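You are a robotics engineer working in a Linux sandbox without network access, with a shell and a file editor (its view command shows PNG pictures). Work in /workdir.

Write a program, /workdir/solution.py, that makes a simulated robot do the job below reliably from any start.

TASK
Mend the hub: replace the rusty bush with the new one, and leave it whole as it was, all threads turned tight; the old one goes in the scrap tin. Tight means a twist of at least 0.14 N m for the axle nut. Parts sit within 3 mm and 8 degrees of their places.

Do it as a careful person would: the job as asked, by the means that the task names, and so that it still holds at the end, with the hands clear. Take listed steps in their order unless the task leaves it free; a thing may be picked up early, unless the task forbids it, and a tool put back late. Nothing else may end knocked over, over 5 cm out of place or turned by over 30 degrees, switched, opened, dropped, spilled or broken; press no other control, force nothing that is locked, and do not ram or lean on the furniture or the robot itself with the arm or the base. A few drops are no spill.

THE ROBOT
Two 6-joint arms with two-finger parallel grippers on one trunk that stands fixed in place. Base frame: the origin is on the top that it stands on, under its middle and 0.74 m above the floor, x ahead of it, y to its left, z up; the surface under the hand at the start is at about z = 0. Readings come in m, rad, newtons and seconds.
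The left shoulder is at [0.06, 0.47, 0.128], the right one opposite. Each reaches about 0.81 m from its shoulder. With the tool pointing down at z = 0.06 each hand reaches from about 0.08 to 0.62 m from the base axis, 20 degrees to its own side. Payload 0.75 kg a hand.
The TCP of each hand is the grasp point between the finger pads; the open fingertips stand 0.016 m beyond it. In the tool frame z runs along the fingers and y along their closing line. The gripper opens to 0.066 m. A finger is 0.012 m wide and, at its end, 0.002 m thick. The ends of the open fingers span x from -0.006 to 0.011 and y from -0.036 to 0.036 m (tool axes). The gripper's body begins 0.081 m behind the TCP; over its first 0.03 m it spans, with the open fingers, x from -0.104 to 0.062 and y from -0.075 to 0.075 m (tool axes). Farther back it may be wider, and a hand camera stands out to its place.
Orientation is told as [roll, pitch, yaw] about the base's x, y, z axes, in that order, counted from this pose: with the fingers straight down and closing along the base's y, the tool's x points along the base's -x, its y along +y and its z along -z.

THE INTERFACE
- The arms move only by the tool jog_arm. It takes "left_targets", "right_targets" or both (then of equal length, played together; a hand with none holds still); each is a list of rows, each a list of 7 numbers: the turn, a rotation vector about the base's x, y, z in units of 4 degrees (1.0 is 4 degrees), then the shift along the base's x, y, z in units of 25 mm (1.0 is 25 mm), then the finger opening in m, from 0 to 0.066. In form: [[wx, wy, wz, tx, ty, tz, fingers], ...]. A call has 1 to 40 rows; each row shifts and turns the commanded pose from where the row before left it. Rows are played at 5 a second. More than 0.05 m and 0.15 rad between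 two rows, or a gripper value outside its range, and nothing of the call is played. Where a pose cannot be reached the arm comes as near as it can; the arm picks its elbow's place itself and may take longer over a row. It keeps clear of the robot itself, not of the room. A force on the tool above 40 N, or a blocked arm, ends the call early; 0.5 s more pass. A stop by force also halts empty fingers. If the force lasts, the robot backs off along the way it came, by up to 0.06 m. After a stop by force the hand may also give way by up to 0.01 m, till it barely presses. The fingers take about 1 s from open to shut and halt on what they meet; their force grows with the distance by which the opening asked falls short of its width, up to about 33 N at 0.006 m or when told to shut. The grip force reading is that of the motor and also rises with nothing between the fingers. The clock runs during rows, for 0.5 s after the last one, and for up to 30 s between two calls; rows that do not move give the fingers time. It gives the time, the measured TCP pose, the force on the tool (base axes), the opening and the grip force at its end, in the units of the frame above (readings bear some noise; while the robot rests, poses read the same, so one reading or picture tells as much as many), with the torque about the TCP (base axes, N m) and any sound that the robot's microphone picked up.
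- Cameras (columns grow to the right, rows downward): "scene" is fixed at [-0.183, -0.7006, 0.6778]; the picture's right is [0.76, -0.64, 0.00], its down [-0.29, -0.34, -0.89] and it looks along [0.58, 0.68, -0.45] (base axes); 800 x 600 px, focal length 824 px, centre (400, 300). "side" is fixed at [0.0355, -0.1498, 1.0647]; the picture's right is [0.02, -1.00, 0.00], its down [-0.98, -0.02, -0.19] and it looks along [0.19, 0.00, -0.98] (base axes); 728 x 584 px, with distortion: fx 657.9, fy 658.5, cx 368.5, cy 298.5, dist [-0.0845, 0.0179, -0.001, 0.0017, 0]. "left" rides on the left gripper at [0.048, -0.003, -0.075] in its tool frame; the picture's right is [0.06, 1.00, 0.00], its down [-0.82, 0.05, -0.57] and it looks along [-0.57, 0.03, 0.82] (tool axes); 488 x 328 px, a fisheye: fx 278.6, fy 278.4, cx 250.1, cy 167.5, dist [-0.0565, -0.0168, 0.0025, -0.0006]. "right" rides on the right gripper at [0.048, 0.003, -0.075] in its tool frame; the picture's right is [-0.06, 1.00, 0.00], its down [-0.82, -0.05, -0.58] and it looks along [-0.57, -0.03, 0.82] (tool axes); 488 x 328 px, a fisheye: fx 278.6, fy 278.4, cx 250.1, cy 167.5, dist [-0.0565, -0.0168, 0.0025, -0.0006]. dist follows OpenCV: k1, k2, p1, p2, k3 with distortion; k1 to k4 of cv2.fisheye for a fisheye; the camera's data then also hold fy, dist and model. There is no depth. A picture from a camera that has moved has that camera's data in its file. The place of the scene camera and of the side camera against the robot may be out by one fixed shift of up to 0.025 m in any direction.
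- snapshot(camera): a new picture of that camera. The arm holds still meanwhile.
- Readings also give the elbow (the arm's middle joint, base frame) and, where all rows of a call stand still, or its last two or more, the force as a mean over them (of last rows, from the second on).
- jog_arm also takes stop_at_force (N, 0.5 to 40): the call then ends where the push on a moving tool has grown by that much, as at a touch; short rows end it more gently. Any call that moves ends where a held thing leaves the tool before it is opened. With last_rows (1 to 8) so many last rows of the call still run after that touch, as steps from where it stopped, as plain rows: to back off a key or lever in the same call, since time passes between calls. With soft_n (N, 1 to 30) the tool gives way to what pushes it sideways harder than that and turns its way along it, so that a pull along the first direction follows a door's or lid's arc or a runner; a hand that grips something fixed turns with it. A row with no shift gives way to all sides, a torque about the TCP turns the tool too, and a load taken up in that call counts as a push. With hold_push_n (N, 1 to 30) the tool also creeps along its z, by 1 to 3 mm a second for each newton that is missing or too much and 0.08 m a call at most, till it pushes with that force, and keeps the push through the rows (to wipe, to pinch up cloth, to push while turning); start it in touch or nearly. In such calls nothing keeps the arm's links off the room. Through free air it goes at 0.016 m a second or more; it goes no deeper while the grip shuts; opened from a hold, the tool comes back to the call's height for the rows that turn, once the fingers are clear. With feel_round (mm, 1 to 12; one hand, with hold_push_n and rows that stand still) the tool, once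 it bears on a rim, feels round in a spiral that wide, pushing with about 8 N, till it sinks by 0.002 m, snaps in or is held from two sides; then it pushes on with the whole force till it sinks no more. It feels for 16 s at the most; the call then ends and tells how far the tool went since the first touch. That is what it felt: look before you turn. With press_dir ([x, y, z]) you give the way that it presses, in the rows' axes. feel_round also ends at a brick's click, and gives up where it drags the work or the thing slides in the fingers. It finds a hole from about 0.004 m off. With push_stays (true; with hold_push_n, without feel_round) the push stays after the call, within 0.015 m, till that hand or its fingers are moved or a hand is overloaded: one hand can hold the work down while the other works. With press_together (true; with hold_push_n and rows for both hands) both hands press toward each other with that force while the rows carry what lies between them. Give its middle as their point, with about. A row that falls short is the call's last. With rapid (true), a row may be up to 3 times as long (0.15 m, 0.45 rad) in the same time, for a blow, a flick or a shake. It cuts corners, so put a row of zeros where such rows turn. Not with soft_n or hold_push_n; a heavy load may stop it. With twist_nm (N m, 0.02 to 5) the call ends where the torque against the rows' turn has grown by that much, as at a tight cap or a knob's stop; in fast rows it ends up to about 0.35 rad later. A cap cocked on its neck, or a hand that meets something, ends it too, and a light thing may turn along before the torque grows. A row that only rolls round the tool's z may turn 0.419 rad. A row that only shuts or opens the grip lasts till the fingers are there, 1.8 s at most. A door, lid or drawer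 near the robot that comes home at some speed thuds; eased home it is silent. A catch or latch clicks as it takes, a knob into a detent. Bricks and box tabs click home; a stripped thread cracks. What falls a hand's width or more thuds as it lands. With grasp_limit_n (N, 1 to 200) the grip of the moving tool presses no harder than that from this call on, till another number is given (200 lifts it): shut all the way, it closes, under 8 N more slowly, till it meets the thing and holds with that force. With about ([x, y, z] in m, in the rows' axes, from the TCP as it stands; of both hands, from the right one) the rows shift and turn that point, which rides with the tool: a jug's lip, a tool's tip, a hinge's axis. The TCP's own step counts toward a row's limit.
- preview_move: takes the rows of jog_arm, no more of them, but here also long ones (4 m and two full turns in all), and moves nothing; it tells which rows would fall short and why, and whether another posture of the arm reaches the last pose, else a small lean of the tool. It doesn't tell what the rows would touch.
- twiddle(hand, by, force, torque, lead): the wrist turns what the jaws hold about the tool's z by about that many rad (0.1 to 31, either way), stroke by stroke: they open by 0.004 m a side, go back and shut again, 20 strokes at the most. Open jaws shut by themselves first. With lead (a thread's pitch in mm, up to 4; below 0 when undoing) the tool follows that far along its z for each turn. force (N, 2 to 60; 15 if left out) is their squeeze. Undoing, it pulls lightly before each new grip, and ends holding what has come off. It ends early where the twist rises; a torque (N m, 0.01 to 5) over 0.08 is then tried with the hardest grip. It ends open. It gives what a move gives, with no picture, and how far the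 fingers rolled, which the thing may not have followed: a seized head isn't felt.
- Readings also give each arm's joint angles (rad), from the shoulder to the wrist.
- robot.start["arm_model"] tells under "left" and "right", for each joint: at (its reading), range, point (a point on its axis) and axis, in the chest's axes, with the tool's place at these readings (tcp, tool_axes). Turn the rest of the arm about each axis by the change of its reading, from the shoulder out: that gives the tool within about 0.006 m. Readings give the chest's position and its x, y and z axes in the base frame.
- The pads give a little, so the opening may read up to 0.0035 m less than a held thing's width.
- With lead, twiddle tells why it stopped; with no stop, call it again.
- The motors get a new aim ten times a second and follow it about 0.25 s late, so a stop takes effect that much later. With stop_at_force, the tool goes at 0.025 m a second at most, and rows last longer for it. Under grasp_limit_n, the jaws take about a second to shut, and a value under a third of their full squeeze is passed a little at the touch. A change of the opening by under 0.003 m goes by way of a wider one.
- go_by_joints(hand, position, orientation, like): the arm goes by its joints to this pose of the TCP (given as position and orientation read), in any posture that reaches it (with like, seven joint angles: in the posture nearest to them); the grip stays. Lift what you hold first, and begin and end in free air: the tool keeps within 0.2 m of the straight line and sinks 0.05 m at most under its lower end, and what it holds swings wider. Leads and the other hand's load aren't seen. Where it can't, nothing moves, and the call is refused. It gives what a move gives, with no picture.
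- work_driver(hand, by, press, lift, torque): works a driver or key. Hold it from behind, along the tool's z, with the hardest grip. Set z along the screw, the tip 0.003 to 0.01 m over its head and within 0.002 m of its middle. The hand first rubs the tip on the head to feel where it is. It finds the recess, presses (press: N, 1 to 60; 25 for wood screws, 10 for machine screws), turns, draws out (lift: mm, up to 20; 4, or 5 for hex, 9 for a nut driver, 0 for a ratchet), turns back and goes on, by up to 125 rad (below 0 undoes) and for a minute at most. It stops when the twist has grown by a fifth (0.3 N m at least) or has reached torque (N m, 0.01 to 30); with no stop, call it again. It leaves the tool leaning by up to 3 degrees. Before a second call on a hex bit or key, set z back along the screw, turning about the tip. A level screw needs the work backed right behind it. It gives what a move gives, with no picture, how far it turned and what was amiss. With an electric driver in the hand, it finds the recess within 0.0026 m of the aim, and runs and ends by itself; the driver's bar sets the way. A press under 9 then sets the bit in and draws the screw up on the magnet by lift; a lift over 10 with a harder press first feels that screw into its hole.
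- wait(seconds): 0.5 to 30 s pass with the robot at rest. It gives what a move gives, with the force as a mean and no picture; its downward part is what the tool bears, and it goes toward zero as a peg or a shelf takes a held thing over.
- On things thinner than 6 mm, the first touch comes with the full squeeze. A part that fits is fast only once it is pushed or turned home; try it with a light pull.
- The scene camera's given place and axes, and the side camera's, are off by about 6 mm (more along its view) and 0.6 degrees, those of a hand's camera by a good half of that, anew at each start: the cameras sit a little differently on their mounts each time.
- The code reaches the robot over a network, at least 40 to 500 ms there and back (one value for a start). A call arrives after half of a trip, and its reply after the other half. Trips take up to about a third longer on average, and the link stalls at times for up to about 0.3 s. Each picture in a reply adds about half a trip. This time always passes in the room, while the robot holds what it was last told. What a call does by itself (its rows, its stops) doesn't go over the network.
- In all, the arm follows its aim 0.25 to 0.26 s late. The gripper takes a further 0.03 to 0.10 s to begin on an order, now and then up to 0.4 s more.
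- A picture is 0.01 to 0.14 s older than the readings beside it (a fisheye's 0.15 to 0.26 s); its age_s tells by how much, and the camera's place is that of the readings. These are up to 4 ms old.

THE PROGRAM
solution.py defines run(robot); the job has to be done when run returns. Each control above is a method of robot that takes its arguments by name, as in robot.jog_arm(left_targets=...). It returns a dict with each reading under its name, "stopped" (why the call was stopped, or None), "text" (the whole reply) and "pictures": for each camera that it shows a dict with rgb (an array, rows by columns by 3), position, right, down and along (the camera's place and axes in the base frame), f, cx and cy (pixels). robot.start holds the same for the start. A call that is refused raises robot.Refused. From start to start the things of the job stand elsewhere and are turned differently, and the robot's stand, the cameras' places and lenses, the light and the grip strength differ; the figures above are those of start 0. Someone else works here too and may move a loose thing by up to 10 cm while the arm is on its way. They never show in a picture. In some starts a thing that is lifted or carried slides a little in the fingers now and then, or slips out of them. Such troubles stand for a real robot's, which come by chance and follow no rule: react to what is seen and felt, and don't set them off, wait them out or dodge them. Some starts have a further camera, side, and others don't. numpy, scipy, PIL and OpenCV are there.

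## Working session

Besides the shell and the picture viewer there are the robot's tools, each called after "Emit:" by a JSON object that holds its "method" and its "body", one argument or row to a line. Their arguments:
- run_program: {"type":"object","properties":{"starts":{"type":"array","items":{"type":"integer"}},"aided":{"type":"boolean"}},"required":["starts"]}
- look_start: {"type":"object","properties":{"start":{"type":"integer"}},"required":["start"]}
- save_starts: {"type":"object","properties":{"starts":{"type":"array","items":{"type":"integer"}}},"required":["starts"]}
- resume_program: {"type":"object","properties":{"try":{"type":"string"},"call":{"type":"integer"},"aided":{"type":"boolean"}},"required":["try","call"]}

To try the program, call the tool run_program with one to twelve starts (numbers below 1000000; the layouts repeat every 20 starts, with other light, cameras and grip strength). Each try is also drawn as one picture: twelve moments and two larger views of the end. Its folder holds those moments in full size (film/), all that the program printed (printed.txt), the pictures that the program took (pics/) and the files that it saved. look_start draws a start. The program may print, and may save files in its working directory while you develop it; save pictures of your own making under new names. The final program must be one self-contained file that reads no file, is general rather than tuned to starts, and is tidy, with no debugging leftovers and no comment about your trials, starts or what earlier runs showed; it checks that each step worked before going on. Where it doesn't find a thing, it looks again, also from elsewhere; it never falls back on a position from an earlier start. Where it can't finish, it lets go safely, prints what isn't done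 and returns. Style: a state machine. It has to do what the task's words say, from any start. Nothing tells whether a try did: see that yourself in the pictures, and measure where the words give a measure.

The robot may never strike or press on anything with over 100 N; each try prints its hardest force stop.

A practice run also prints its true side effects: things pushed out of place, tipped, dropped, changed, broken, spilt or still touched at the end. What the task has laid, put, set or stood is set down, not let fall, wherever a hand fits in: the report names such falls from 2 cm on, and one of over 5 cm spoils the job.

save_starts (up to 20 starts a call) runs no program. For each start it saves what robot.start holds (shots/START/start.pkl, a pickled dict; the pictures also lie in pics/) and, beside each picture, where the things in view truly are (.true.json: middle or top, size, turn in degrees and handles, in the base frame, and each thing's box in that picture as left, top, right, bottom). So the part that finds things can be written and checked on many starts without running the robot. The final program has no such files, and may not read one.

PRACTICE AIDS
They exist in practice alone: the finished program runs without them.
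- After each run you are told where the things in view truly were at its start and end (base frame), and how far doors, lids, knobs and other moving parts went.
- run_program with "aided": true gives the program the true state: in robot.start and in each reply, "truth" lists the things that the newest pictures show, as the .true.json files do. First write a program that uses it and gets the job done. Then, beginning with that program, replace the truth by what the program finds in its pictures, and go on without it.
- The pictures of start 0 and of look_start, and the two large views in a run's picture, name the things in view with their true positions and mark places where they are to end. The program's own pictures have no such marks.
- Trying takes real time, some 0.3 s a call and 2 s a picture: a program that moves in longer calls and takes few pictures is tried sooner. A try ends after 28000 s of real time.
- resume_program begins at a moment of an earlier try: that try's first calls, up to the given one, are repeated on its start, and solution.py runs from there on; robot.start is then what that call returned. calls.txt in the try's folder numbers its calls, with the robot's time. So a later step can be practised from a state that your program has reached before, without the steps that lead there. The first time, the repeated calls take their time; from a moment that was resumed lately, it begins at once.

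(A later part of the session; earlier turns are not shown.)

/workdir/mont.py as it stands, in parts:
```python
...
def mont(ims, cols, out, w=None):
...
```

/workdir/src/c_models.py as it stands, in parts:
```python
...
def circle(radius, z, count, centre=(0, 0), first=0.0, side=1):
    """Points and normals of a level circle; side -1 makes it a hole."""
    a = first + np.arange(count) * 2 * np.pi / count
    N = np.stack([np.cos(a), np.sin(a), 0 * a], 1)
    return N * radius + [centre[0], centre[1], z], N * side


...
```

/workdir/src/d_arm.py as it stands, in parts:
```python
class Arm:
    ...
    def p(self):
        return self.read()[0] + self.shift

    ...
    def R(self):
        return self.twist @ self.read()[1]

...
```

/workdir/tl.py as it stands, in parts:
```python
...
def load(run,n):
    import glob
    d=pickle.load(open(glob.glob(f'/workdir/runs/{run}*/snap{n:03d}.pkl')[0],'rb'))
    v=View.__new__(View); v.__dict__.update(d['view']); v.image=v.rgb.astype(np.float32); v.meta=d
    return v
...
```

```bash
cd /workdir && ls && wc -l src/*.py && cat src/a_base.py src/b_cam.py
```

```text
build.sh
cam.py
e.py
geo.py
lib0.py
mont.py
pics
plot.py
runs
shots
solution.py
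src
start0
t.py
t2.py
t3.py
t4.py
t5.py
t6.py
tl.py
v
  107 src/a_base.py
  129 src/b_cam.py
  183 src/c_models.py
  142 src/d_arm.py
   52 src/dev.py
  613 total
import cv2
import numpy as np
from scipy.optimize import least_squares
from scipy.spatial.transform import Rotation

MM = 1e-3
DEG = np.pi / 180
UP = np.array([0.0, 0.0, 1.0])
FINGERS_DOWN = np.diag([-1.0, 1.0, -1.0])
OPEN = 0.066
TIP = 0.016


def unit(v):
    return v / (np.linalg.norm(v, axis=-1, keepdims=True) + 1e-12)


def turn(vector):
    return cv2.Rodrigues(np.asarray(vector, float))[0]


def turn_vector(R):
    return Rotation.from_matrix(R).as_rotvec()


def about_z(angle):
    return turn(UP * angle)


def wrap(angle, period=2 * np.pi):
    return (angle + period / 2) % period - period / 2


def heading(v):
    return float(np.arctan2(v[1], v[0]))


def toward(angle):
    return np.array([np.cos(angle), np.sin(angle), 0.0])


def at_height(p, z):
    return np.array([p[0], p[1], z])


def apart(a, b):
    return float(np.hypot(a[0] - b[0], a[1] - b[1]))


def tool_axes(yaw, lean=0.0):
    """Tool axes with the camera looking toward yaw and the fingers leaning that way."""
    return about_z(yaw) @ turn([0, -lean, 0]) @ FINGERS_DOWN


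class Kinematics:
    """The six moving joints of one arm, from the model that the robot gives."""

    def __init__(self, start, name):
        model = start['arm_model'][name]
        chest, axes = np.array(start['chest position']), np.array(start['chest axes']).T
        self.used = [i for i, (lo, hi) in enumerate(model['range']) if hi > lo]
        self.at = np.array(model['at'])[self.used]
        self.range = np.array(model['range'])[self.used]
        self.points = np.array(model['point'])[self.used] @ axes.T + chest
        self.axes = unit(np.array(model['axis'])[self.used] @ axes.T)
        self.tcp = axes @ model['tcp'] + chest
        self.tool = axes @ Rotation.from_matrix(np.array(model['tool_axes']).T).as_matrix()
        self.shoulder = self.points[1]
        self.hand = np.linalg.norm(self.tcp - self.points[4])
        self.span = sum(np.linalg.norm(self.points[i] - self.points[j]) for i, j in ((1, 2), (2, 4)))

    def forward(self, q):
        """TCP, tool axes and Jacobian (shift over turn)."""
        R, t = np.eye(3), np.zeros(3)
        points, axes = [], []
        for point, axis, angle in zip(self.points, self.axes, q - self.at):
            points.append(R @ point + t)
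            axes.append(R @ axis)
            R = R @ turn(axis * angle)
            t = points[-1] - R @ point
        p = R @ self.tcp + t
        return p, R @ self.tool, np.vstack([np.cross(axes, p - np.array(points)).T, np.array(axes).T])

    def inverse(self, p, R, q):
        q = np.array(q, float)
        for _ in range(60):
            now, axes, J = self.forward(q)
            error = np.r_[p - now, turn_vector(R @ axes.T)]
            if np.abs(error).max() < 1e-6:
                break
            step = np.linalg.solve(J.T @ J + 1e-6 * np.eye(6), J.T @ error)
            q += step * min(1.0, 0.25 / np.abs(step).max())
        return q

    def stretch(self, p, R):
        """Distance from shoulder to wrist as a share of the straight arm."""
        return np.linalg.norm(p - R[:, 2] * self.hand - self.shoulder) / self.span

    def bearing(self, p):
        return heading(p - self.shoulder)

    def lean_for(self, p, stretch=0.96):
        """The least outward lean with which the arm reaches p with a bent elbow."""
        for lean in np.arange(0, 60, 0.5) * DEG:
            if self.stretch(p, tool_axes(self.bearing(p), lean)) <= stretch:
                break
        return lean


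class View:
    """One picture of a fisheye hand camera. Pixel centres lie on whole numbers."""

    def __init__(self, picture):
        self.rgb = np.asarray(picture['rgb'])
        self.image = self.rgb.astype(np.float32)
        self.focal = np.array([picture['f'], picture.get('fy', picture['f'])])
        self.middle = np.array([picture['cx'], picture['cy']]) - 0.5
        self.dist = np.asarray(picture['dist'], float)
        self.p = np.array(picture['position'], float)
        axes = np.array([picture['right'], picture['down'], picture['along']], float).T
        self.R = Rotation.from_matrix(axes).as_matrix()
        self.clear = self.lens_mask()

    def lens_mask(self):
        rows, columns = np.indices(self.rgb.shape[:2])
        mask = np.hypot(columns - self.middle[0], rows - self.middle[1]) < 0.88 * self.focal[0]
        mask[:3] = mask[-3:] = mask[:, :3] = mask[:, -3:] = False
        return mask

    def bend(self, angle):
        a, k = angle * angle, self.dist
        return 1 + a * (k[0] + a * (k[1] + a * (k[2] + a * k[3])))

    def pixel(self, X):
        """Pixels of points given in the camera's axes."""
        r = np.hypot(X[..., 0], X[..., 1]) + 1e-12
        angle = np.minimum(np.arctan2(r, X[..., 2]), 1.4)
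        return X[..., :2] * (angle * self.bend(angle) / r)[..., None] * self.focal + self.middle

    def project(self, P):
        return self.pixel((P - self.p) @ self.R)

    def ray(self, uv):
        xy = (np.asarray(uv, float) - self.middle) / self.focal
        r = np.hypot(xy[..., 0], xy[..., 1]) + 1e-12
        angle = r
        for _ in range(12):
            angle = r / self.bend(angle)
        return np.concatenate([xy * (np.sin(angle) / r)[..., None], np.cos(angle)[..., None]], -1) @ self.R.T

    def on_level(self, uv, z):
        ray = self.ray(uv)
        return self.p + ray * ((z - self.p[2]) / ray[..., 2])[..., None]

    def sees(self, uv):
        rows, columns = self.clear.shape
        at = np.clip(np.round(uv), 0, [columns - 1, rows - 1]).astype(int)
        return self.clear[at[..., 1], at[..., 0]]

    def colours(self, uv, image=None):
        flat = np.asarray(uv, np.float32).reshape(-1, 2)
        count = len(flat)
        flat = np.resize(flat, (-(-count // 512), 512, 2))
        out = cv2.remap(self.image if image is None else image, flat[..., 0], flat[..., 1],
                        cv2.INTER_CUBIC, borderMode=cv2.BORDER_REPLICATE)
        return out.reshape((-1,) + out.shape[2:])[:count].reshape(np.shape(uv)[:-1] + out.shape[2:])

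    def normals(self, P, N, T):
        """Pixels of edge points and the edge's normals there, on the side of N."""
        uv = self.project(P)
        t = unit(self.project(P + T * 1e-4) - uv)
        n = np.stack([t[:, 1], -t[:, 0]], 1)
        return uv, n * np.where(((self.project(P + N * 1e-4) - uv) * n).sum(1) < 0, -1, 1)[:, None]

    def edges(self, uv, n, reach, sign=0):
        """Offset, strength and polarity of the best edge along each normal."""
        s = np.arange(-reach - 1.5, reach + 1.51, 0.5)
        t = np.stack([-n[:, 1], n[:, 0]], 1)
        line = uv[:, None] + n[:, None] * s[None, :, None]
        profile = sum(self.colours(line + t[:, None] * k) for k in (-0.7, 0, 0.7)) / 3
        slope, s = profile[:, 2:] - profile[:, :-2], s[1:-1]
        g = np.sqrt((slope ** 2).mean(2))
        g = np.where(slope.mean(2) * np.reshape(sign, (-1, 1)) >= 0, g, 0)
        peak = (g[:, 1:-1] >= g[:, :-2]) & (g[:, 1:-1] > g[:, 2:])
        best = np.argmax(np.where(peak, g[:, 1:-1] * np.exp(-0.5 * (s[1:-1] / reach) ** 2), 0), 1) + 1
        row = np.arange(len(uv))
        a, b, c = g[row, best - 1], g[row, best], g[row, best + 1]
        offset = s[best] + 0.5 * np.clip(0.5 * (a - c) / np.minimum(a - 2 * b + c, -1e-6), -1, 1)
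        return offset, np.where(peak.any(1), b, 0), np.sign(slope[row, best].mean(1))


def finger_edges(gap):
    """Points, outward normals and tangents of the fingers' outlines, in tool axes."""
    P, N, T = [], [], []
    for side in (-1, 1):
        near, far, root, outer, back = (np.array([x, side * (gap / 2 / MM + y), z]) * MM for x, y, z in (
            (9.0, 0.05, 16.07), (-1.5, 0.05, 16.07), (-14.85, 2.98, -30), (9.0, -0.4, 16.07), (15.55, 12.17, -15)))
        for a, b, normal, share in ((near, far, [0, -side, 0], np.linspace(0.25, 0.75, 8)),
                                    (far, root, [0, -side, 0], np.linspace(0.06, 0.95, 24)),
                                    (outer, back, [0, side, 0], np.linspace(0.08, 0.95, 20))):
            P.append(a + (b - a) * share[:, None])
            N.append(np.tile(normal, (len(share), 1)))
            T.append(np.tile(unit(b - a), (len(share), 1)))
    return np.concatenate(P), np.concatenate(N), np.concatenate(T)


def finger_mask(view, tool_p, tool_R, gap):
    """The pixels that the fingers cover."""
    mask = np.zeros(view.clear.shape, np.uint8)
    for side in (-1, 1):
        corners = np.array([(-27, 5.6, -72), (-1.5, 0, 16), (9, 0, 16), (17, 15, -22), (27, 17, -27),
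                            (29, 40, -30), (29, 60, -60), (10, 40, -72)]) * MM
        corners[:, 1] = side * (corners[:, 1] + gap / 2)
        rim = np.concatenate([np.linspace(a, b, 8) for a, b in zip(corners, np.roll(corners, -1, 0))])
        cv2.fillPoly(mask, [np.round(view.project(rim @ tool_R.T + tool_p)).astype(np.int32)], 1)
    return cv2.dilate(mask, np.ones((5, 5), np.uint8)) > 0


def fit_mount(view, mount, gap):
    """The camera's true place and axes in the tool frame, from the fingers' outlines, and the share that fits."""
    P, N, T = finger_edges(gap)
    x = np.zeros(6)

    def place(x):
        view.p, view.R = mount[0] + x[:3] * MM, mount[1] @ turn(x[3:] * MM)
        return view.project(P)

    for reach in (20, 12, 6, 3, 2):
        place(x)
        uv, n = view.normals(P, N, T)
        offset, strength, _ = view.edges(uv, n, reach, 1)
        seen, ok = uv + n * offset[:, None], strength > 6
        x = least_squares(lambda x: np.r_[((place(x) - seen) * n).sum(1)[ok] / 0.5, x / [3, 3, 5, 4, 4, 4]],
                          x, loss='cauchy', f_scale=max(1.0, reach / 3)).x
    share = np.mean(ok & (np.abs(((place(x) - seen) * n).sum(1)) < 0.6))
    return (view.p, view.R), share
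```

```bash
cd /workdir && cat src/c_models.py src/d_arm.py src/dev.py tl.py mont.py
```

```text
BOARD = 0.012
PLATE = 0.110
BOSS_TOP = 0.125
NUT_SEAT = 0.139
AXLE_TOP = 0.154
BUSH_TOP = 0.102
PIN_CIRCLE = 0.03625


def circle(radius, z, count, centre=(0, 0), first=0.0, side=1):
    """Points and normals of a level circle; side -1 makes it a hole."""
    a = first + np.arange(count) * 2 * np.pi / count
    N = np.stack([np.cos(a), np.sin(a), 0 * a], 1)
    return N * radius + [centre[0], centre[1], z], N * side


def polygon(corners, shares):
    step = np.roll(corners, -1, 0) - corners
    P = np.concatenate([corners + step * share for share in shares])
    return P, np.tile(unit(np.cross(step, UP)), (len(shares), 1))


def hexagon(radius, z, centre=(0, 0), first=0.0, shares=(0.3, 0.5, 0.7)):
    return polygon(circle(radius, z, 6, centre, first)[0], shares)


class Shape:
    """Level edges of a thing in its own frame.

    An edge is 'top' (of a wall: used where the wall faces away), 'foot' (used where it faces the camera)
    or 'flat' (always used). Blocks are upright cylinders (x, y, radius, low, high) that hide edges.
    """

    def __init__(self, edges, blocks=()):
        self.P = np.concatenate([edge[0][0] for edge in edges])
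        self.N = np.concatenate([edge[0][1] for edge in edges])
        self.kind, self.name, self.sign = (np.concatenate([[edge[k]] * len(edge[0][0]) for edge in edges])
                                           for k in (1, 2, 3))
        self.blocks = blocks

    def visible(self, eye):
        sight = eye - self.P
        facing = (unit(sight) * self.N).sum(1)
        ok = np.where(self.kind == 'top', facing < 0.05, (self.kind == 'flat') | (facing > 0.05))
        for x, y, radius, low, high in self.blocks:
            for z in np.linspace(low, high, 8):
                k = (z - self.P[:, 2]) / sight[:, 2]
                Q = self.P + sight * k[:, None]
                ok &= (z < self.P[:, 2] + 0.002) | (np.hypot(Q[:, 0] - x, Q[:, 1] - y) > radius)
        return ok


def sprocket_shape(stack_top):
    """The sprocket about the middle of its plate's top, under whatever stands up to stack_top over it."""
    corners = [radius * toward(2.46 * DEG + k * 2 * np.pi / 34 + width / 2 / radius) for k in range(34)
               for radius, width in ((0.06414, -0.0055), (0.069, -0.0039), (0.069, 0.0039), (0.06414, 0.0055))]
    edges = [(polygon(np.array(corners), (0.5,)), 'top', 'teeth', 0)]
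    for k in range(4):
        edges.append((circle(0.007, 0, 12, 0.04914 * toward(k * np.pi / 2), side=-1), 'top', 'holes', 0))
        edges.append((hexagon(0.00658, 0.0017, PIN_CIRCLE * toward((k + 0.5) * np.pi / 2), shares=(0.35, 0.65)),
                      'flat', 'bolts', 0))
    edges.append((circle(0.0205, 0.015, 36), 'top', 'boss', 0))
    edges.append((circle(0.0205, 0, 36), 'foot', 'boss', 0))
    return Shape(edges, [(0, 0, 0.0204, 0.001, 0.015), (0, 0, 0.012, 0.015, stack_top)])


class Fit:
    """A thing's pose in a view, with the share of its visible edge points that the picture bears out."""

    def __init__(self, p, R, share=0.0, count=0):
        self.p, self.R, self.share, self.count = np.array(p, float), R, share, count

    @property
    def yaw(self):
        return heading(self.R[:, 0])

    @property
    def tilt(self):
        return float(np.arccos(np.clip(self.R[2, 2], -1, 1)))


def fit_shape(view, shape, guess, stages, shift=0.01, tilt=0.05, spin=0.1, level=None, anchor=None):
    """Pull a shape onto the picture's edges. Stages are (reach in px, edge names or None for all).

    shift, level (height), tilt and spin say how far the pose is expected to lie from anchor (or guess).
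    """
    anchor = anchor or guess
    spread = np.array([shift, shift, level or shift, tilt, tilt, spin, 0.15])
    x = np.r_[guess.p - anchor.p, turn_vector(guess.R @ anchor.R.T), 0] / spread

    def pose(x):
        return anchor.p + x[:3] * spread[:3], turn(x[3:6] * spread[3:6]) @ anchor.R

    for reach, names in stages:
        p, R = pose(x)
        use = shape.visible((view.p - p) @ R) & view.sees(view.project(shape.P @ R.T + p))
        if names:
            use &= np.isin(shape.name, names)
        if use.sum() < 8:
            return Fit(p, R)
        P, N = shape.P[use], shape.N[use]
        uv, n = view.normals(P @ R.T + p, N @ R.T, np.cross(UP, N) @ R.T)
        offset, strength, polarity = view.edges(uv, n, reach, shape.sign[use])
        seen, ok = uv + n * offset[:, None], strength > 2.5
        weight = ok * np.sqrt(np.minimum(strength / 10, 1))

        def miss(x):
            p, R = pose(x)
            return ((view.project(P @ R.T + p) - seen) * n).sum(1) + x[6] * spread[6] * polarity

        scale = max(0.4, reach / 4)
        for _ in range(6):
            r = miss(x)
            J = np.stack([(miss(x + step) - r) / 1e-3 for step in np.eye(7) * 1e-3], 1)
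            w = weight ** 2 / (1 + (r / scale) ** 2) / (2 * scale) ** 2
            x = x - np.linalg.solve(J.T @ (J * w[:, None]) + np.eye(7), J.T @ (w * r) + x)
    return Fit(*pose(x), float(np.mean(ok & (np.abs(miss(x)) < 0.7))), int(use.sum()))


def contrast(view, image, inner, outer, places):
    """How much brighter the inner points are than the outer ones, for the pattern set at each place."""
    a, b = view.project(inner + places[:, None]), view.project(outer + places[:, None])
    seen = view.sees(a) & view.sees(b)
    gain = np.clip(view.colours(a, image) - view.colours(b, image), -30, 40) * seen
    return gain.sum(1) / np.maximum(seen.sum(1), 0.6 * len(inner))


def grid(centre, half, step, heights=(0.0,)):
    axis = np.arange(-half, half + step / 2, step)
    return np.stack(np.meshgrid(axis, axis, heights), -1).reshape(-1, 3) + centre


def find_sprocket(view, guess, stack_top, radius=0.02, yaw_known=True):
    """The best fit of the sprocket within radius of the guess."""
    shape = sprocket_shape(stack_top)
    image = cv2.GaussianBlur(view.image[..., 0], (0, 0), 1.2)
    inner, outer = circle(0.060, 0, 40)[0], circle(0.073, 0, 40)[0]
    places = grid(guess.p, radius, 0.003, (-0.012, 0, 0.012))
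    middle = places[np.argmax(contrast(view, image, inner @ guess.R.T, outer @ guess.R.T, places))]
    for k in range(4):
        hole = 0.04914 * toward(k * np.pi / 2)
        inner = np.vstack([inner, circle(0.010, 0, 8, hole)[0]])
        outer = np.vstack([outer, circle(0.004, 0, 8, hole)[0]])
    places = grid(middle, 0.006, 0.002, np.arange(-2, 3) * 0.006)
    tries = []
    for spin in np.arange(-12, 12.1, 3) * DEG if yaw_known else np.arange(-45, 45, 3) * DEG:
        R = guess.R @ about_z(spin)
        score = contrast(view, image, inner @ R.T, outer @ R.T, places)
        tries.append((score.max(), Fit(places[score.argmax()], R)))
    rough = max(tries, key=lambda item: item[0])[1]
    plain = ('holes', 'bolts', 'boss')
    rough = fit_shape(view, shape, rough, ((5, plain), (3, plain), (2, plain)), tilt=0.06)
    fits = [fit_shape(view, shape, Fit(rough.p, rough.R @ about_z(spin)), ((3, None), (2, None), (1.5, None)))
            for spin in ((0,) if yaw_known else (0, np.pi / 2))]
    return max(fits, key=lambda fit: fit.share)


def bush_edges(centre=(0, 0)):
    """The rings on the face of a steel bush."""
    return [(circle(0.0114, 0, 28, centre), 'flat', 'rings', 1), (circle(0.00665, 0, 16, centre, side=-1), 'flat', 'rings', 1),
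            (circle(0.00525, 0, 14, centre, side=-1), 'flat', 'bores', -1)]


def seat_of(k):
    return PIN_CIRCLE * toward((k + 0.5) * np.pi / 2)


def hub_shape(rusty=None, empty=None):
    """The bare hub about the middle of its bushes' tops."""
    edges = [(circle(0.0545, -0.0103, 90), 'top', 'rim', -1), (circle(0.0158, 0.001, 30), 'foot', 'collar', -1),
             (circle(0.0043, 0.0515, 14), 'flat', 'axle', 0)]
    blocks = [(0, 0, 0.006, 0.002, 0.049), (0, 0, 0.0156, -0.009, 0.001)]
    for k in range(4):
        centre = seat_of(k)[:2]
        if k == empty:
            edges.append((circle(0.0134, -0.0103, 36, centre, side=-1), 'foot', 'socket', -1))
            continue
        edges.append((circle(0.013, -0.0103, 28, centre), 'foot', 'feet', 1))
        edges += [(circle(0.013, 0, 28, centre), 'top', 'rust', 1)] if k == rusty else bush_edges(centre)
        blocks.append((*centre, 0.0128, -0.009, 0))
    return Shape(edges, blocks)


class Arm:
    """One arm. Poses given to it and told by it are true ones: the readings with a correction from the camera.

    Each joint sticks within a band round its command. The arm keeps track of the commanded pose (aim) and learns
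    the edges of these bands as it moves, so that it can lead each joint by just what its friction takes.
    """

    BAND = np.array([0.0025, 0.015, 0.006, 0.004, 0.003, 0.003])
    SAG = np.array([0, -0.018, -0.009, 0, 0.001, 0])

    def __init__(self, rig, name):
        self.rig, self.name = rig, name
        self.kin = Kinematics(rig.state, name)
        self.shift, self.twist = np.zeros(3), np.eye(3)
        self.opening = min(OPEN, self.gap + 0.0005)
        self.aim = p, R = self.read()
        self.edges = self.SAG + np.stack([-self.BAND, self.BAND])
        self.ways = np.zeros(6)
        view = View(rig.state['pictures'][name])
        self.told_mount = self.mount = (R.T @ (view.p - p), R.T @ view.R)

    def value(self, key):
        return self.rig.state[self.name + '_' + key]

    def read(self):
        axes = Rotation.from_euler('xyz', self.value('orientation')).as_matrix() @ FINGERS_DOWN
        return np.array(self.value('position')), axes

    @property
    def p(self):
        return self.read()[0] + self.shift

    @property
    def R(self):
        return self.twist @ self.read()[1]

    @property
    def gap(self):
        return self.value('finger_gap')

    @property
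    def q(self):
        return self.kin.inverse(*self.read(), np.array(self.value('joint angles'))[self.kin.used])

    def look(self):
        """A new picture, with the camera where it truly is as far as known, and the fingers masked."""
        view = View(self.rig.call('snapshot', camera=self.name)['pictures'][self.name])
        view.tool_p, view.tool_R = self.p, self.R
        view.p, view.R = view.tool_p + view.tool_R @ self.mount[0], view.tool_R @ self.mount[1]
        view.clear &= ~finger_mask(view, view.tool_p, view.tool_R, self.gap)
        return view

    def correct(self, seen, true):
        """Take over the correction under which a thing seen at one pose lies at its true pose."""
        change = true.R @ seen.R.T
        p = true.p + change @ (self.p - seen.p)
        self.twist, self.shift = change @ self.twist, p - self.read()[0]

    def run_rows(self, poses, **options):
        """Command these poses (as read, not corrected) one row after the other."""
        rows = []
        for p, R in poses:
            step = np.r_[turn_vector(R @ self.aim[1].T) / (4 * DEG), (p - self.aim[0]) / 0.025]
            rows.append([float(v) for v in step] + [self.opening])
            self.aim = p, R
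        reply = self.rig.call('jog_arm', **{self.name + '_targets': rows}, **options)
        if reply['stopped'] or 'out of reach' in reply['text']:
            self.aim = self.read()
        return reply

    def line(self, a, b, speed):
        spin = turn_vector(b[1] @ a[1].T)
        count = int(np.clip(np.ceil(max(np.linalg.norm(b[0] - a[0]) / speed, np.linalg.norm(spin) / 0.13)), 1, 34))
        return [(a[0] + (b[0] - a[0]) * k / count, turn(spin * k / count) @ a[1]) for k in range(1, count + 1)]

    def offset(self, pose, q, change):
        """The pose that lies by a small change of the joints off the given one, which has the joints q."""
        step = self.kin.forward(q)[2] @ change
        return pose[0] + step[:3], turn(step[3:]) @ pose[1]

    def travel(self, p, R):
        """Go by the joints, which also makes the commanded pose known exactly."""
        self.aim = p - self.shift, self.twist.T @ R
        angles = Rotation.from_matrix(self.aim[1] @ FINGERS_DOWN).as_euler('xyz')
        return self.rig.call('go_by_joints', hand=self.name, position=self.aim[0].tolist(), orientation=angles.tolist())

    def move(self, p, R=None, speed=0.03, **options):
        """One straight move that leads each joint by its friction and leaves it in the middle of its band."""
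        here, there = self.read(), (p - self.shift, self.twist.T @ (self.R if R is None else R))
        q = self.q
        goal = self.kin.inverse(*there, q)
        way = np.where(np.abs(goal - q) > 0.001, np.sign(goal - q), 0)
        middle = self.edges.mean(0)
        lead = middle + way * (self.edges[1] - middle)
        path = self.line(here, there, speed)
        poses = [self.offset(pose, q + (goal - q) * k / len(path), lead) for k, pose in enumerate([here] + path)]
        reply = self.run_rows(poses + poses[-1:] * 2 + [self.offset(there, goal, middle)], **options)
        if not reply['stopped']:
            self.learn(q, self.q, goal + lead, way)
        return reply

    def learn(self, before, after, command, way):
        for j in np.flatnonzero(way):
            side = int(way[j] > 0)
            change = command[j] - after[j] - self.edges[side, j]
            if (after[j] - before[j]) * way[j] > 0.002:
                self.edges[side, j] += 0.7 * change
            else:
                self.edges[side, j] += max(change * way[j], 0.001) * way[j]
            self.edges[1 - side, j] = self.edges[side, j] - way[j] * np.clip(
                self.edges[1, j] - self.edges[0, j], self.BAND[j] * 0.5, self.BAND[j] * 5)

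    def roll(self, angle, **options):
        """Turn the last joint alone."""
        p, R = self.aim
        count = int(np.ceil(abs(angle) / 0.4))
        return self.run_rows([(p, R @ about_z(-angle * k / count)) for k in range(1, count + 1)], **options)

    def settle(self, p, R, within=0.5 * MM, tries=4, **options):
        for _ in range(tries):
            self.move(p, R, **options)
            if np.linalg.norm(self.p - p) < within and np.linalg.norm(turn_vector(R @ self.R.T)) < 0.5 * DEG:
                return True
        return False

    def fingers(self, opening, **options):
        self.opening = float(np.clip(opening, 0, OPEN))
        return self.run_rows([self.aim] * 2, **options)


class Rig:
    def __init__(self, robot):
        self.robot = robot
        self.state = dict(robot.start)
        self.left, self.right = Arm(self, 'left'), Arm(self, 'right')

    def call(self, control, **arguments):
        reply = getattr(self.robot, control)(**arguments)
        self.state.update(reply)
        return reply


import pickle
np.set_printoptions(precision=4, suppress=True, linewidth=200)
_look = Arm.look
_n = [0]
def _dev_look(self):
    v = _look(self)
    d = dict(v.__dict__); d.pop('image')
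    pickle.dump(dict(view=d, arm=self.name, state={k: x for k, x in self.rig.state.items() if k not in ('pictures', 'text')}, shift=self.shift, twist=self.twist, mount=self.mount), open(f'snap{_n[0]:03d}.pkl', 'wb'))
    cv2.imwrite(f'snap{_n[0]:03d}.png', v.rgb[..., ::-1]); v.number = _n[0]; _n[0] += 1
    return v
Arm.look = _dev_look
_call = Rig.call
_c = [0]
def _dev_call(self, control, **a):
    r = _call(self, control, **a); _c[0] += 1
    h = a.get('hand') or a.get('camera') or ('left' if 'left_targets' in a else 'right')
    if h not in ('left', 'right'): h = 'left'
    s = self.state; arm = getattr(self, h)
    extra = {k: v for k, v in r.items() if not k.startswith(('left_', 'right_', 'chest')) and k not in ('stopped', 'text', 'time', 'pictures', 'truth')}
    with open('trace.txt', 'a') as f:
        print(_c[0], f"{s['time']:.1f}", control[:4], h[0], np.round(arm.p * 1000, 1), np.round(np.degrees(Rotation.from_matrix(arm.R @ FINGERS_DOWN).as_euler('xyz')), 1), 'F', s[h + '_contact_force'], 'Tz', s[h + '_torque'][2], 'gap', round(s[h + '_finger_gap'] * 1000, 1), s[h + '_grip_force'],
              {k: v for k, v in a.items() if 'targets' not in k and k not in ('hand', 'camera')} or '', r.get('stopped') or '', extra or '', f'snap{_n[0]}' if control == 'snapshot' else '', file=f)
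    return r
Rig.call = _dev_call
_print = print
def say(*a):
    _print(f'[{_c[0]}]', *a)
    with open('trace.txt', 'a') as f: _print('   #', *a, file=f)
def show(arm, tag=''):
    s = arm.rig.state; h = arm.name
    say(tag, np.round(arm.p * 1000, 1), np.round(np.degrees(Rotation.from_matrix(arm.R @ FINGERS_DOWN).as_euler('xyz')), 1), 'F', s[h + '_contact_force'], 'Tz', s[h + '_torque'][2], 'gap', round(arm.gap * 1000, 1), s[h + '_grip_force'], s.get('stopped') or '')
def truth(rig, name):
    return [t for t in rig.state.get('truth', []) if t['name'] == name]
def true_fit(rig, name, z):
    t = truth(rig, name)[0]
    return Fit([t['centre'][0], t['centre'][1], z], about_z(t['yaw'] * DEG))
def tell(rig, *names):
    for n in names:
        for t in truth(rig, n): say(n, t['centre'], 'yaw', t['yaw'], 'tilt', t.get('tilt'), t.get('foot_top_z'))
def resumed(robot, start):
    s = pickle.load(open(f'/workdir/shots/{start}/start.pkl', 'rb'))
    class Fake: pass
    f = Fake(); f.start = s
    rig = Rig(f)
    for a in (rig.left, rig.right):
        a.mount, share = fit_mount(View(s['pictures'][a.name]), a.told_mount, a.gap)
    rig.robot = robot; rig.state.update(robot.start)
    for a in (rig.left, rig.right):
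        a.aim = a.read(); a.opening = 0.0 if a.value('grip_force') > 8 else min(OPEN, a.gap)
    return rig
import pickle, numpy as np, cv2, sys, importlib
np.set_printoptions(precision=4, suppress=True, linewidth=200)
src=''.join(open('/workdir/src/'+f).read() for f in sorted(__import__('os').listdir('/workdir/src')) if f.endswith('.py') and f!='dev.py')
exec(compile(src,'solution','exec'),globals())
from mont import mont
def load(run,n):
    import glob
    d=pickle.load(open(glob.glob(f'/workdir/runs/{run}*/snap{n:03d}.pkl')[0],'rb'))
    v=View.__new__(View); v.__dict__.update(d['view']); v.image=v.rgb.astype(np.float32); v.meta=d
    return v
def canvas(v,k=4):
    return cv2.resize(v.rgb[...,::-1],None,fx=k,fy=k,interpolation=cv2.INTER_CUBIC)
def dots(im,v,P,col=(0,255,0),k=4,r=1):
    for u in v.project(np.asarray(P)):
        cv2.circle(im,(int(round(((u[0]+.5)*k-.5)*16)),int(round(((u[1]+.5)*k-.5)*16))),r*16,col,-1,cv2.LINE_AA,4)
def draw(im,v,shape,f,col=(0,255,0),k=4,r=1):
    use=shape.visible((v.p-f.p)@f.R)
    dots(im,v,shape.P[use]@f.R.T+f.p,col,k,r)
def crop(im,v,p,half,k=4):
    u=((v.project(np.asarray(p))+.5)*k).astype(int); h=half*k
    pad=cv2.copyMakeBorder(im,h,h,h,h,cv2.BORDER_CONSTANT); u=np.clip(u,0,[im.shape[1],im.shape[0]])
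    return pad[u[1]:u[1]+2*h,u[0]:u[0]+2*h]
import sys, cv2, numpy as np
def mont(ims, cols, out, w=None):
    ims=[cv2.imread(i) if isinstance(i,str) else i for i in ims]
    if w: ims=[cv2.resize(i,(w,int(i.shape[0]*w/i.shape[1])),interpolation=cv2.INTER_AREA if w<i.shape[1] else cv2.INTER_CUBIC) for i in ims]
    H=max(i.shape[0] for i in ims); W=max(i.shape[1] for i in ims)
    rows=(len(ims)+cols-1)//cols
    M=np.zeros((rows*H,cols*W,3),np.uint8)
    for k,i in enumerate(ims):
        r,c=divmod(k,cols); M[r*H:r*H+i.shape[0],c*W:c*W+i.shape[1]]=i
    cv2.imwrite(out,M)
if __name__=='__main__':
    mont(sys.argv[4:],int(sys.argv[2]),sys.argv[1],int(sys.argv[3]) or None)
```

```bash
cd /workdir && cat e.py && ls runs && ls shots/13 shots/13/pics runs/010* | head -80 && python3 -c "
import json,glob
for f in glob.glob('shots/13/pics/*left*.true.json'):
    for t in json.load(open(f)) if isinstance(json.load(open(f)),list) else json.load(open(f))['things']: print(t)
"
```

```text
def run(robot):
    rig = resumed(robot, 13); L, Rr = rig.left, rig.right
    d = pickle.load(open('/workdir/runs/010_start13/snap027.pkl', 'rb')); L.shift, L.twist = d['shift'], d['twist']
    hub = Fit([0.321, 0.059, PLATE], about_z(-94 * DEG)); az = L.kin.bearing(hub.p)
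    nut = Shape([(hexagon(0.01097, 0), 'flat', 'o', 0), (circle(0.0063, 0, 20, side=-1), 'flat', 'b', 0)])
    spacer = Shape([(circle(0.011, 0, 30), 'flat', 'o', 0), (circle(0.0068, 0, 20, side=-1), 'flat', 'b', 0)])
    def relook(r=0.006):
        v = L.look(); f = find_sprocket(v, hub, AXLE_TOP - PLATE, r)
        say('fit', (f.p - hub.p) * 1000, turn_vector(f.R @ hub.R.T) / DEG, round(f.share, 2), f.count)
        if f.share > 0.6: L.correct(f, hub)
    L.travel(at_height(L.p, 0.2), tool_axes(az))
    for shape, top, yaw, tall, seat in ((spacer, np.array([0.235, 0.306, 0.026]), -45 * DEG, 0.014, 0.125), (nut, np.array([0.259, 0.268, 0.023]), -45 * DEG, 0.011, 0.1465)):
        R = tool_axes(yaw); L.opening = 0.04
        for z in (0.2, 0.06, 0.045, 0.031, 0.031):
            L.settle(at_height(top, z), R, 1 * MM, tries=2)
            if z > 0.1: continue
            v = L.look(); f = fit_shape(v, shape, Fit(top, about_z(yaw)), ((9, None), (5, None), (3, None), (2, None)), shift=0.005, level=0.002, tilt=0.001, spin=0.05)
            say('part', (f.p - top) * 1000, f.share)
            if f.share > 0.6: L.shift = L.shift + top - f.p
        L.fingers(0); show(L, 'shut'); hold = L.R.T @ (top - L.p)
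        L.move(at_height(L.p, 0.2), R)
        v = L.look(); f = fit_shape(v, shape, Fit(L.p + L.R @ hold, about_z(yaw)), ((5, None), (3, None), (2, None)), shift=0.002, tilt=0.001, spin=0.05)
        say(hold * 1000); hold = L.R.T @ (f.p - L.p); say('in hand', hold * 1000, f.share)
        if shape is nut: R = tool_axes(az + 2.8)
        goal = lambda z: at_height(hub.p, z + tall) - R @ hold
        L.move(goal(0.175), tool_axes(az)); relook(0.01); L.move(goal(0.175), R); relook(); L.settle(goal(0.160), R, 0.7 * MM); relook(); L.settle(goal(0.158), R, 0.7 * MM)
        for z in np.r_[np.arange(0.152, seat, -0.005), seat - 0.001, seat - 0.003]:
            L.move(goal(z), R, speed=0.003); say('  ', z, (L.p - goal(z)) * 1000, L.value('contact_force'), rig.state['stopped'])
        L.look(); tell(rig, 'axle spacer' if shape is spacer else 'axle nut')
        if shape is spacer:
            L.fingers(0.04); L.edges = L.SAG + np.stack([-L.BAND, L.BAND]); L.move(at_height(L.p, 0.2))
    z = L.p[2]
    def joint(): return L.value('joint angles')[6]
    for k in range(10):
        L.fingers(0); j = joint()
        r = L.roll(-2.9 - j, twist_nm=0.15); show(L, 'turned'); say(joint() - j)
        L.look(); tell(rig, 'axle nut')
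        if r['stopped']: say(r['text']); break
        z += (joint() - j) / 2 / np.pi * 0.00125
        L.fingers(0.034); L.roll(5 * np.pi / 3)
        if abs(L.p[2] - z) > 1.0 * MM: L.move(at_height(L.p, z), tool_axes(heading(-L.R[:, 0])))
002_start1
003_start13
004_start13
005_start13
005_start14
006_start14
007_start14
008_start13
009_start13
010_start13
011_start13
012_start13
013_start13
014_start13
runs/010_start13:
calls.txt
film
film.png
pics
printed.txt
snap000.pkl
snap000.png
snap001.pkl
snap001.png
snap002.pkl
snap002.png
snap003.pkl
snap003.png
snap004.pkl
snap004.png
snap005.pkl
snap005.png
snap006.pkl
snap006.png
snap007.pkl
snap007.png
snap008.pkl
snap008.png
snap009.pkl
snap009.png
snap010.pkl
snap010.png
snap011.pkl
snap011.png
snap012.pkl
snap012.png
snap013.pkl
snap013.png
snap014.pkl
snap014.png
snap015.pkl
snap015.png
snap016.pkl
snap016.png
snap017.pkl
snap017.png
snap018.pkl
snap018.png
snap019.pkl
snap019.png
snap020.pkl
snap020.png
snap021.pkl
snap021.png
snap022.pkl
snap022.png
snap023.pkl
snap023.png
snap024.pkl
snap024.png
snap025.pkl
snap025.png
snap026.pkl
snap026.png
snap027.pkl
snap027.png
snap028.pkl
snap028.png
snap029.pkl
snap029.png
snap030.pkl
snap030.png
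snap031.pkl
snap031.png
solution.py
trace.txt

shots/13:
pics
start.pkl

shots/13/pics:
000_left.json
000_left.png
{'name': 'rear wheel hub', 'centre': [0.321, 0.059, 0.083], 'size': [0.15, 0.14, 0.142], 'yaw': -94.0, 'tilt': 0, 'foot_top_z': [0.012, 0.154], 'box': [27, -7, 147, 119]}
{'name': 'bush', 'centre': [0.256, 0.188, 0.024], 'size': [0.026, 0.026, 0.024], 'yaw': 72.0, 'tilt': 0, 'foot_top_z': [0.012, 0.036], 'box': [151, -3, 179, 20]}
{'name': 'gold sprocket', 'centre': [0.321, 0.059, 0.105], 'size': [0.138, 0.138, 0.041], 'yaw': -94.0, 'tilt': 0, 'foot_top_z': [0.084, 0.125], 'box': [11, 1, 116, 133]}
{'name': 'axle spacer', 'centre': [0.321, 0.059, 0.132], 'size': [0.022, 0.022, 0.014], 'yaw': -94.0, 'tilt': 0, 'foot_top_z': [0.125, 0.139], 'box': [34, 69, 55, 94]}
{'name': 'axle nut', 'centre': [0.321, 0.059, 0.144], 'size': [0.022, 0.019, 0.011], 'yaw': -94.0, 'tilt': 0, 'foot_top_z': [0.139, 0.15], 'box': [28, 72, 48, 97]}
{'name': 'tin', 'top': [0.349, 0.226, 0.016], 'size': [0.104, 0.079], 'yaw': 104.0}
{'name': 'scrap tin', 'centre': [0.349, 0.226, 0.027], 'size': [0.11, 0.085, 0.03], 'yaw': 104.0, 'tilt': 0, 'foot_top_z': [0.012, 0.042], 'box': [139, 37, 235, 114]}
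{'name': 'grey job board', 'centre': [0.345, 0.027, 0.01], 'size': [0.58, 0.27, 0.02], 'yaw': -89.0, 'tilt': 0, 'foot_top_z': [0.0, 0.02], 'box': [-35, -51, 269, 161]}
{'name': 'orange t-shirt', 'centre': [0.458, 0.447, 0.044], 'corners': [[0.374, 0.548, 0.002], [0.395, 0.372, 0.061], [0.548, 0.376, 0.003], [0.523, 0.595, 0.007]], 'top_z': 0.144, 'own_corners': [[0.552, 0.455, 0.003], [0.448, 0.429, 0.002], [0.539, 0.576, 0.012], [0.527, 0.388, 0.001]], 'lies_open': 0.12, 'neck': [0.348, 0.479, 0.005], 'box': [270, 82, 393, 228]}
{'name': 'rear hub leaflet', 'centre': [0.609, 0.025, 0.133], 'size': [0.42, 0.193, 0.265], 'yaw': -90.0, 'tilt': 0, 'foot_top_z': [0.0, 0.265], 'box': [16, 151, 209, 356]}
```

View /workdir/start0/pics/000_scene.png

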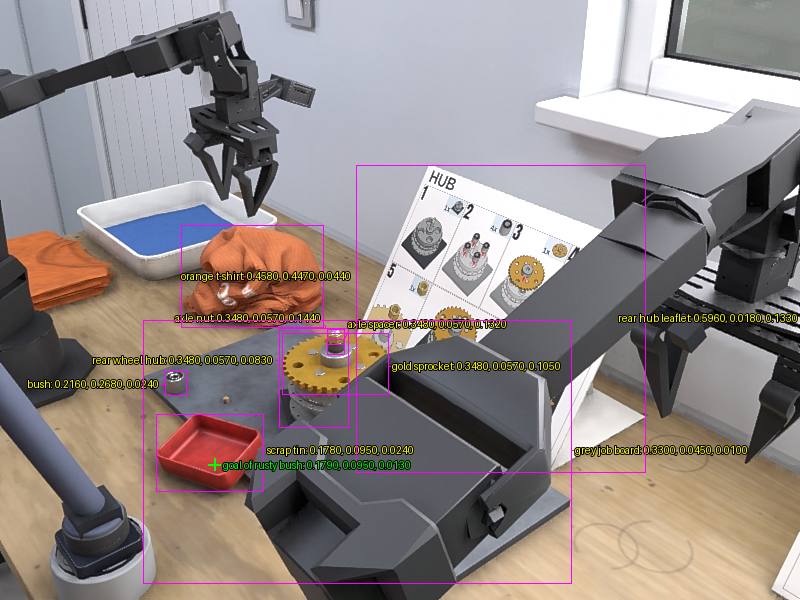

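```bash
cd /workdir && cat > t.py <<'E'
import json,glob,numpy as np,cv2,pickle
from mont import mont
ims=[]
for s in range(20):
    T={}
    for f in glob.glob(f'shots/{s}/pics/*.true.json'):
        d=json.load(open(f)); d=d if isinstance(d,list) else d['things']
        for t in d: T[t['name']]=t
    pickle.dump(T,open(f'shots/{s}/T.pkl','wb'))
    im=np.full((260,400,3),255,np.uint8)
    px=lambda p:(int(200-p[1]*400),int(260-p[0]*400))
    st=pickle.load(open(f'shots/{s}/start.pkl','rb'))
    line=f'{s:2d}'
    for n,t in T.items():
        if 'centre' not in t: continue
        c=np.array(t['centre'])
        if 'size' in t:
            a=np.radians(t['yaw']); R=np.array([[np.cos(a),-np.sin(a)],[np.sin(a),np.cos(a)]])
            P=(np.array([[1,1],[1,-1],[-1,-1],[-1,1]])*np.array(t['size'][:2])/2)@R.T+c[:2]
        else: P=np.array(t['corners'])[:,:2]
        col={'scrap tin':(0,0,255),'bush':(255,0,0),'grey job board':(128,128,128)}.get(n,(0,0,0))
        if n=='gold sprocket': cv2.circle(im,px(c),int(.069*400),(0,160,220),1)
        else: cv2.polylines(im,[np.array([px(p) for p in P])],True,col,1)
        if n in('rear wheel hub','bush','scrap tin','grey job board'): line+=f" | {n.split()[-1]} {c[0]:.3f} {c[1]:6.3f} z{t['foot_top_z'][0]:.3f} y{t['yaw']:4.0f} t{t['tilt']}"
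    print(line, np.round(st['left_position'],2), np.round(st['right_position'],2))
    cv2.circle(im,px(st['left_position']),3,(0,160,0),-1); cv2.circle(im,px(st['right_position']),3,(0,160,0),-1)
    cv2.putText(im,str(s),(5,20),0,.7,(0,0,0),2); cv2.rectangle(im,(0,0),(399,259),(0,0,0))
    ims.append(im)
mont(ims,4,'v/maps.png')
print(set(n for s in range(20) for n in pickle.load(open(f'shots/{s}/T.pkl','rb'))))
E
python3 t.py
```

```text
Traceback (most recent call last):
  File "/workdir/t.py", line 20, in <module>
    else: P=np.array(t['corners'])[:,:2]
                     ~^^^^^^^^^^^
KeyError: 'corners'
```

View /workdir/v/maps.png

```text
The path /workdir/v/maps.png does not exist. Please provide a valid path.
```

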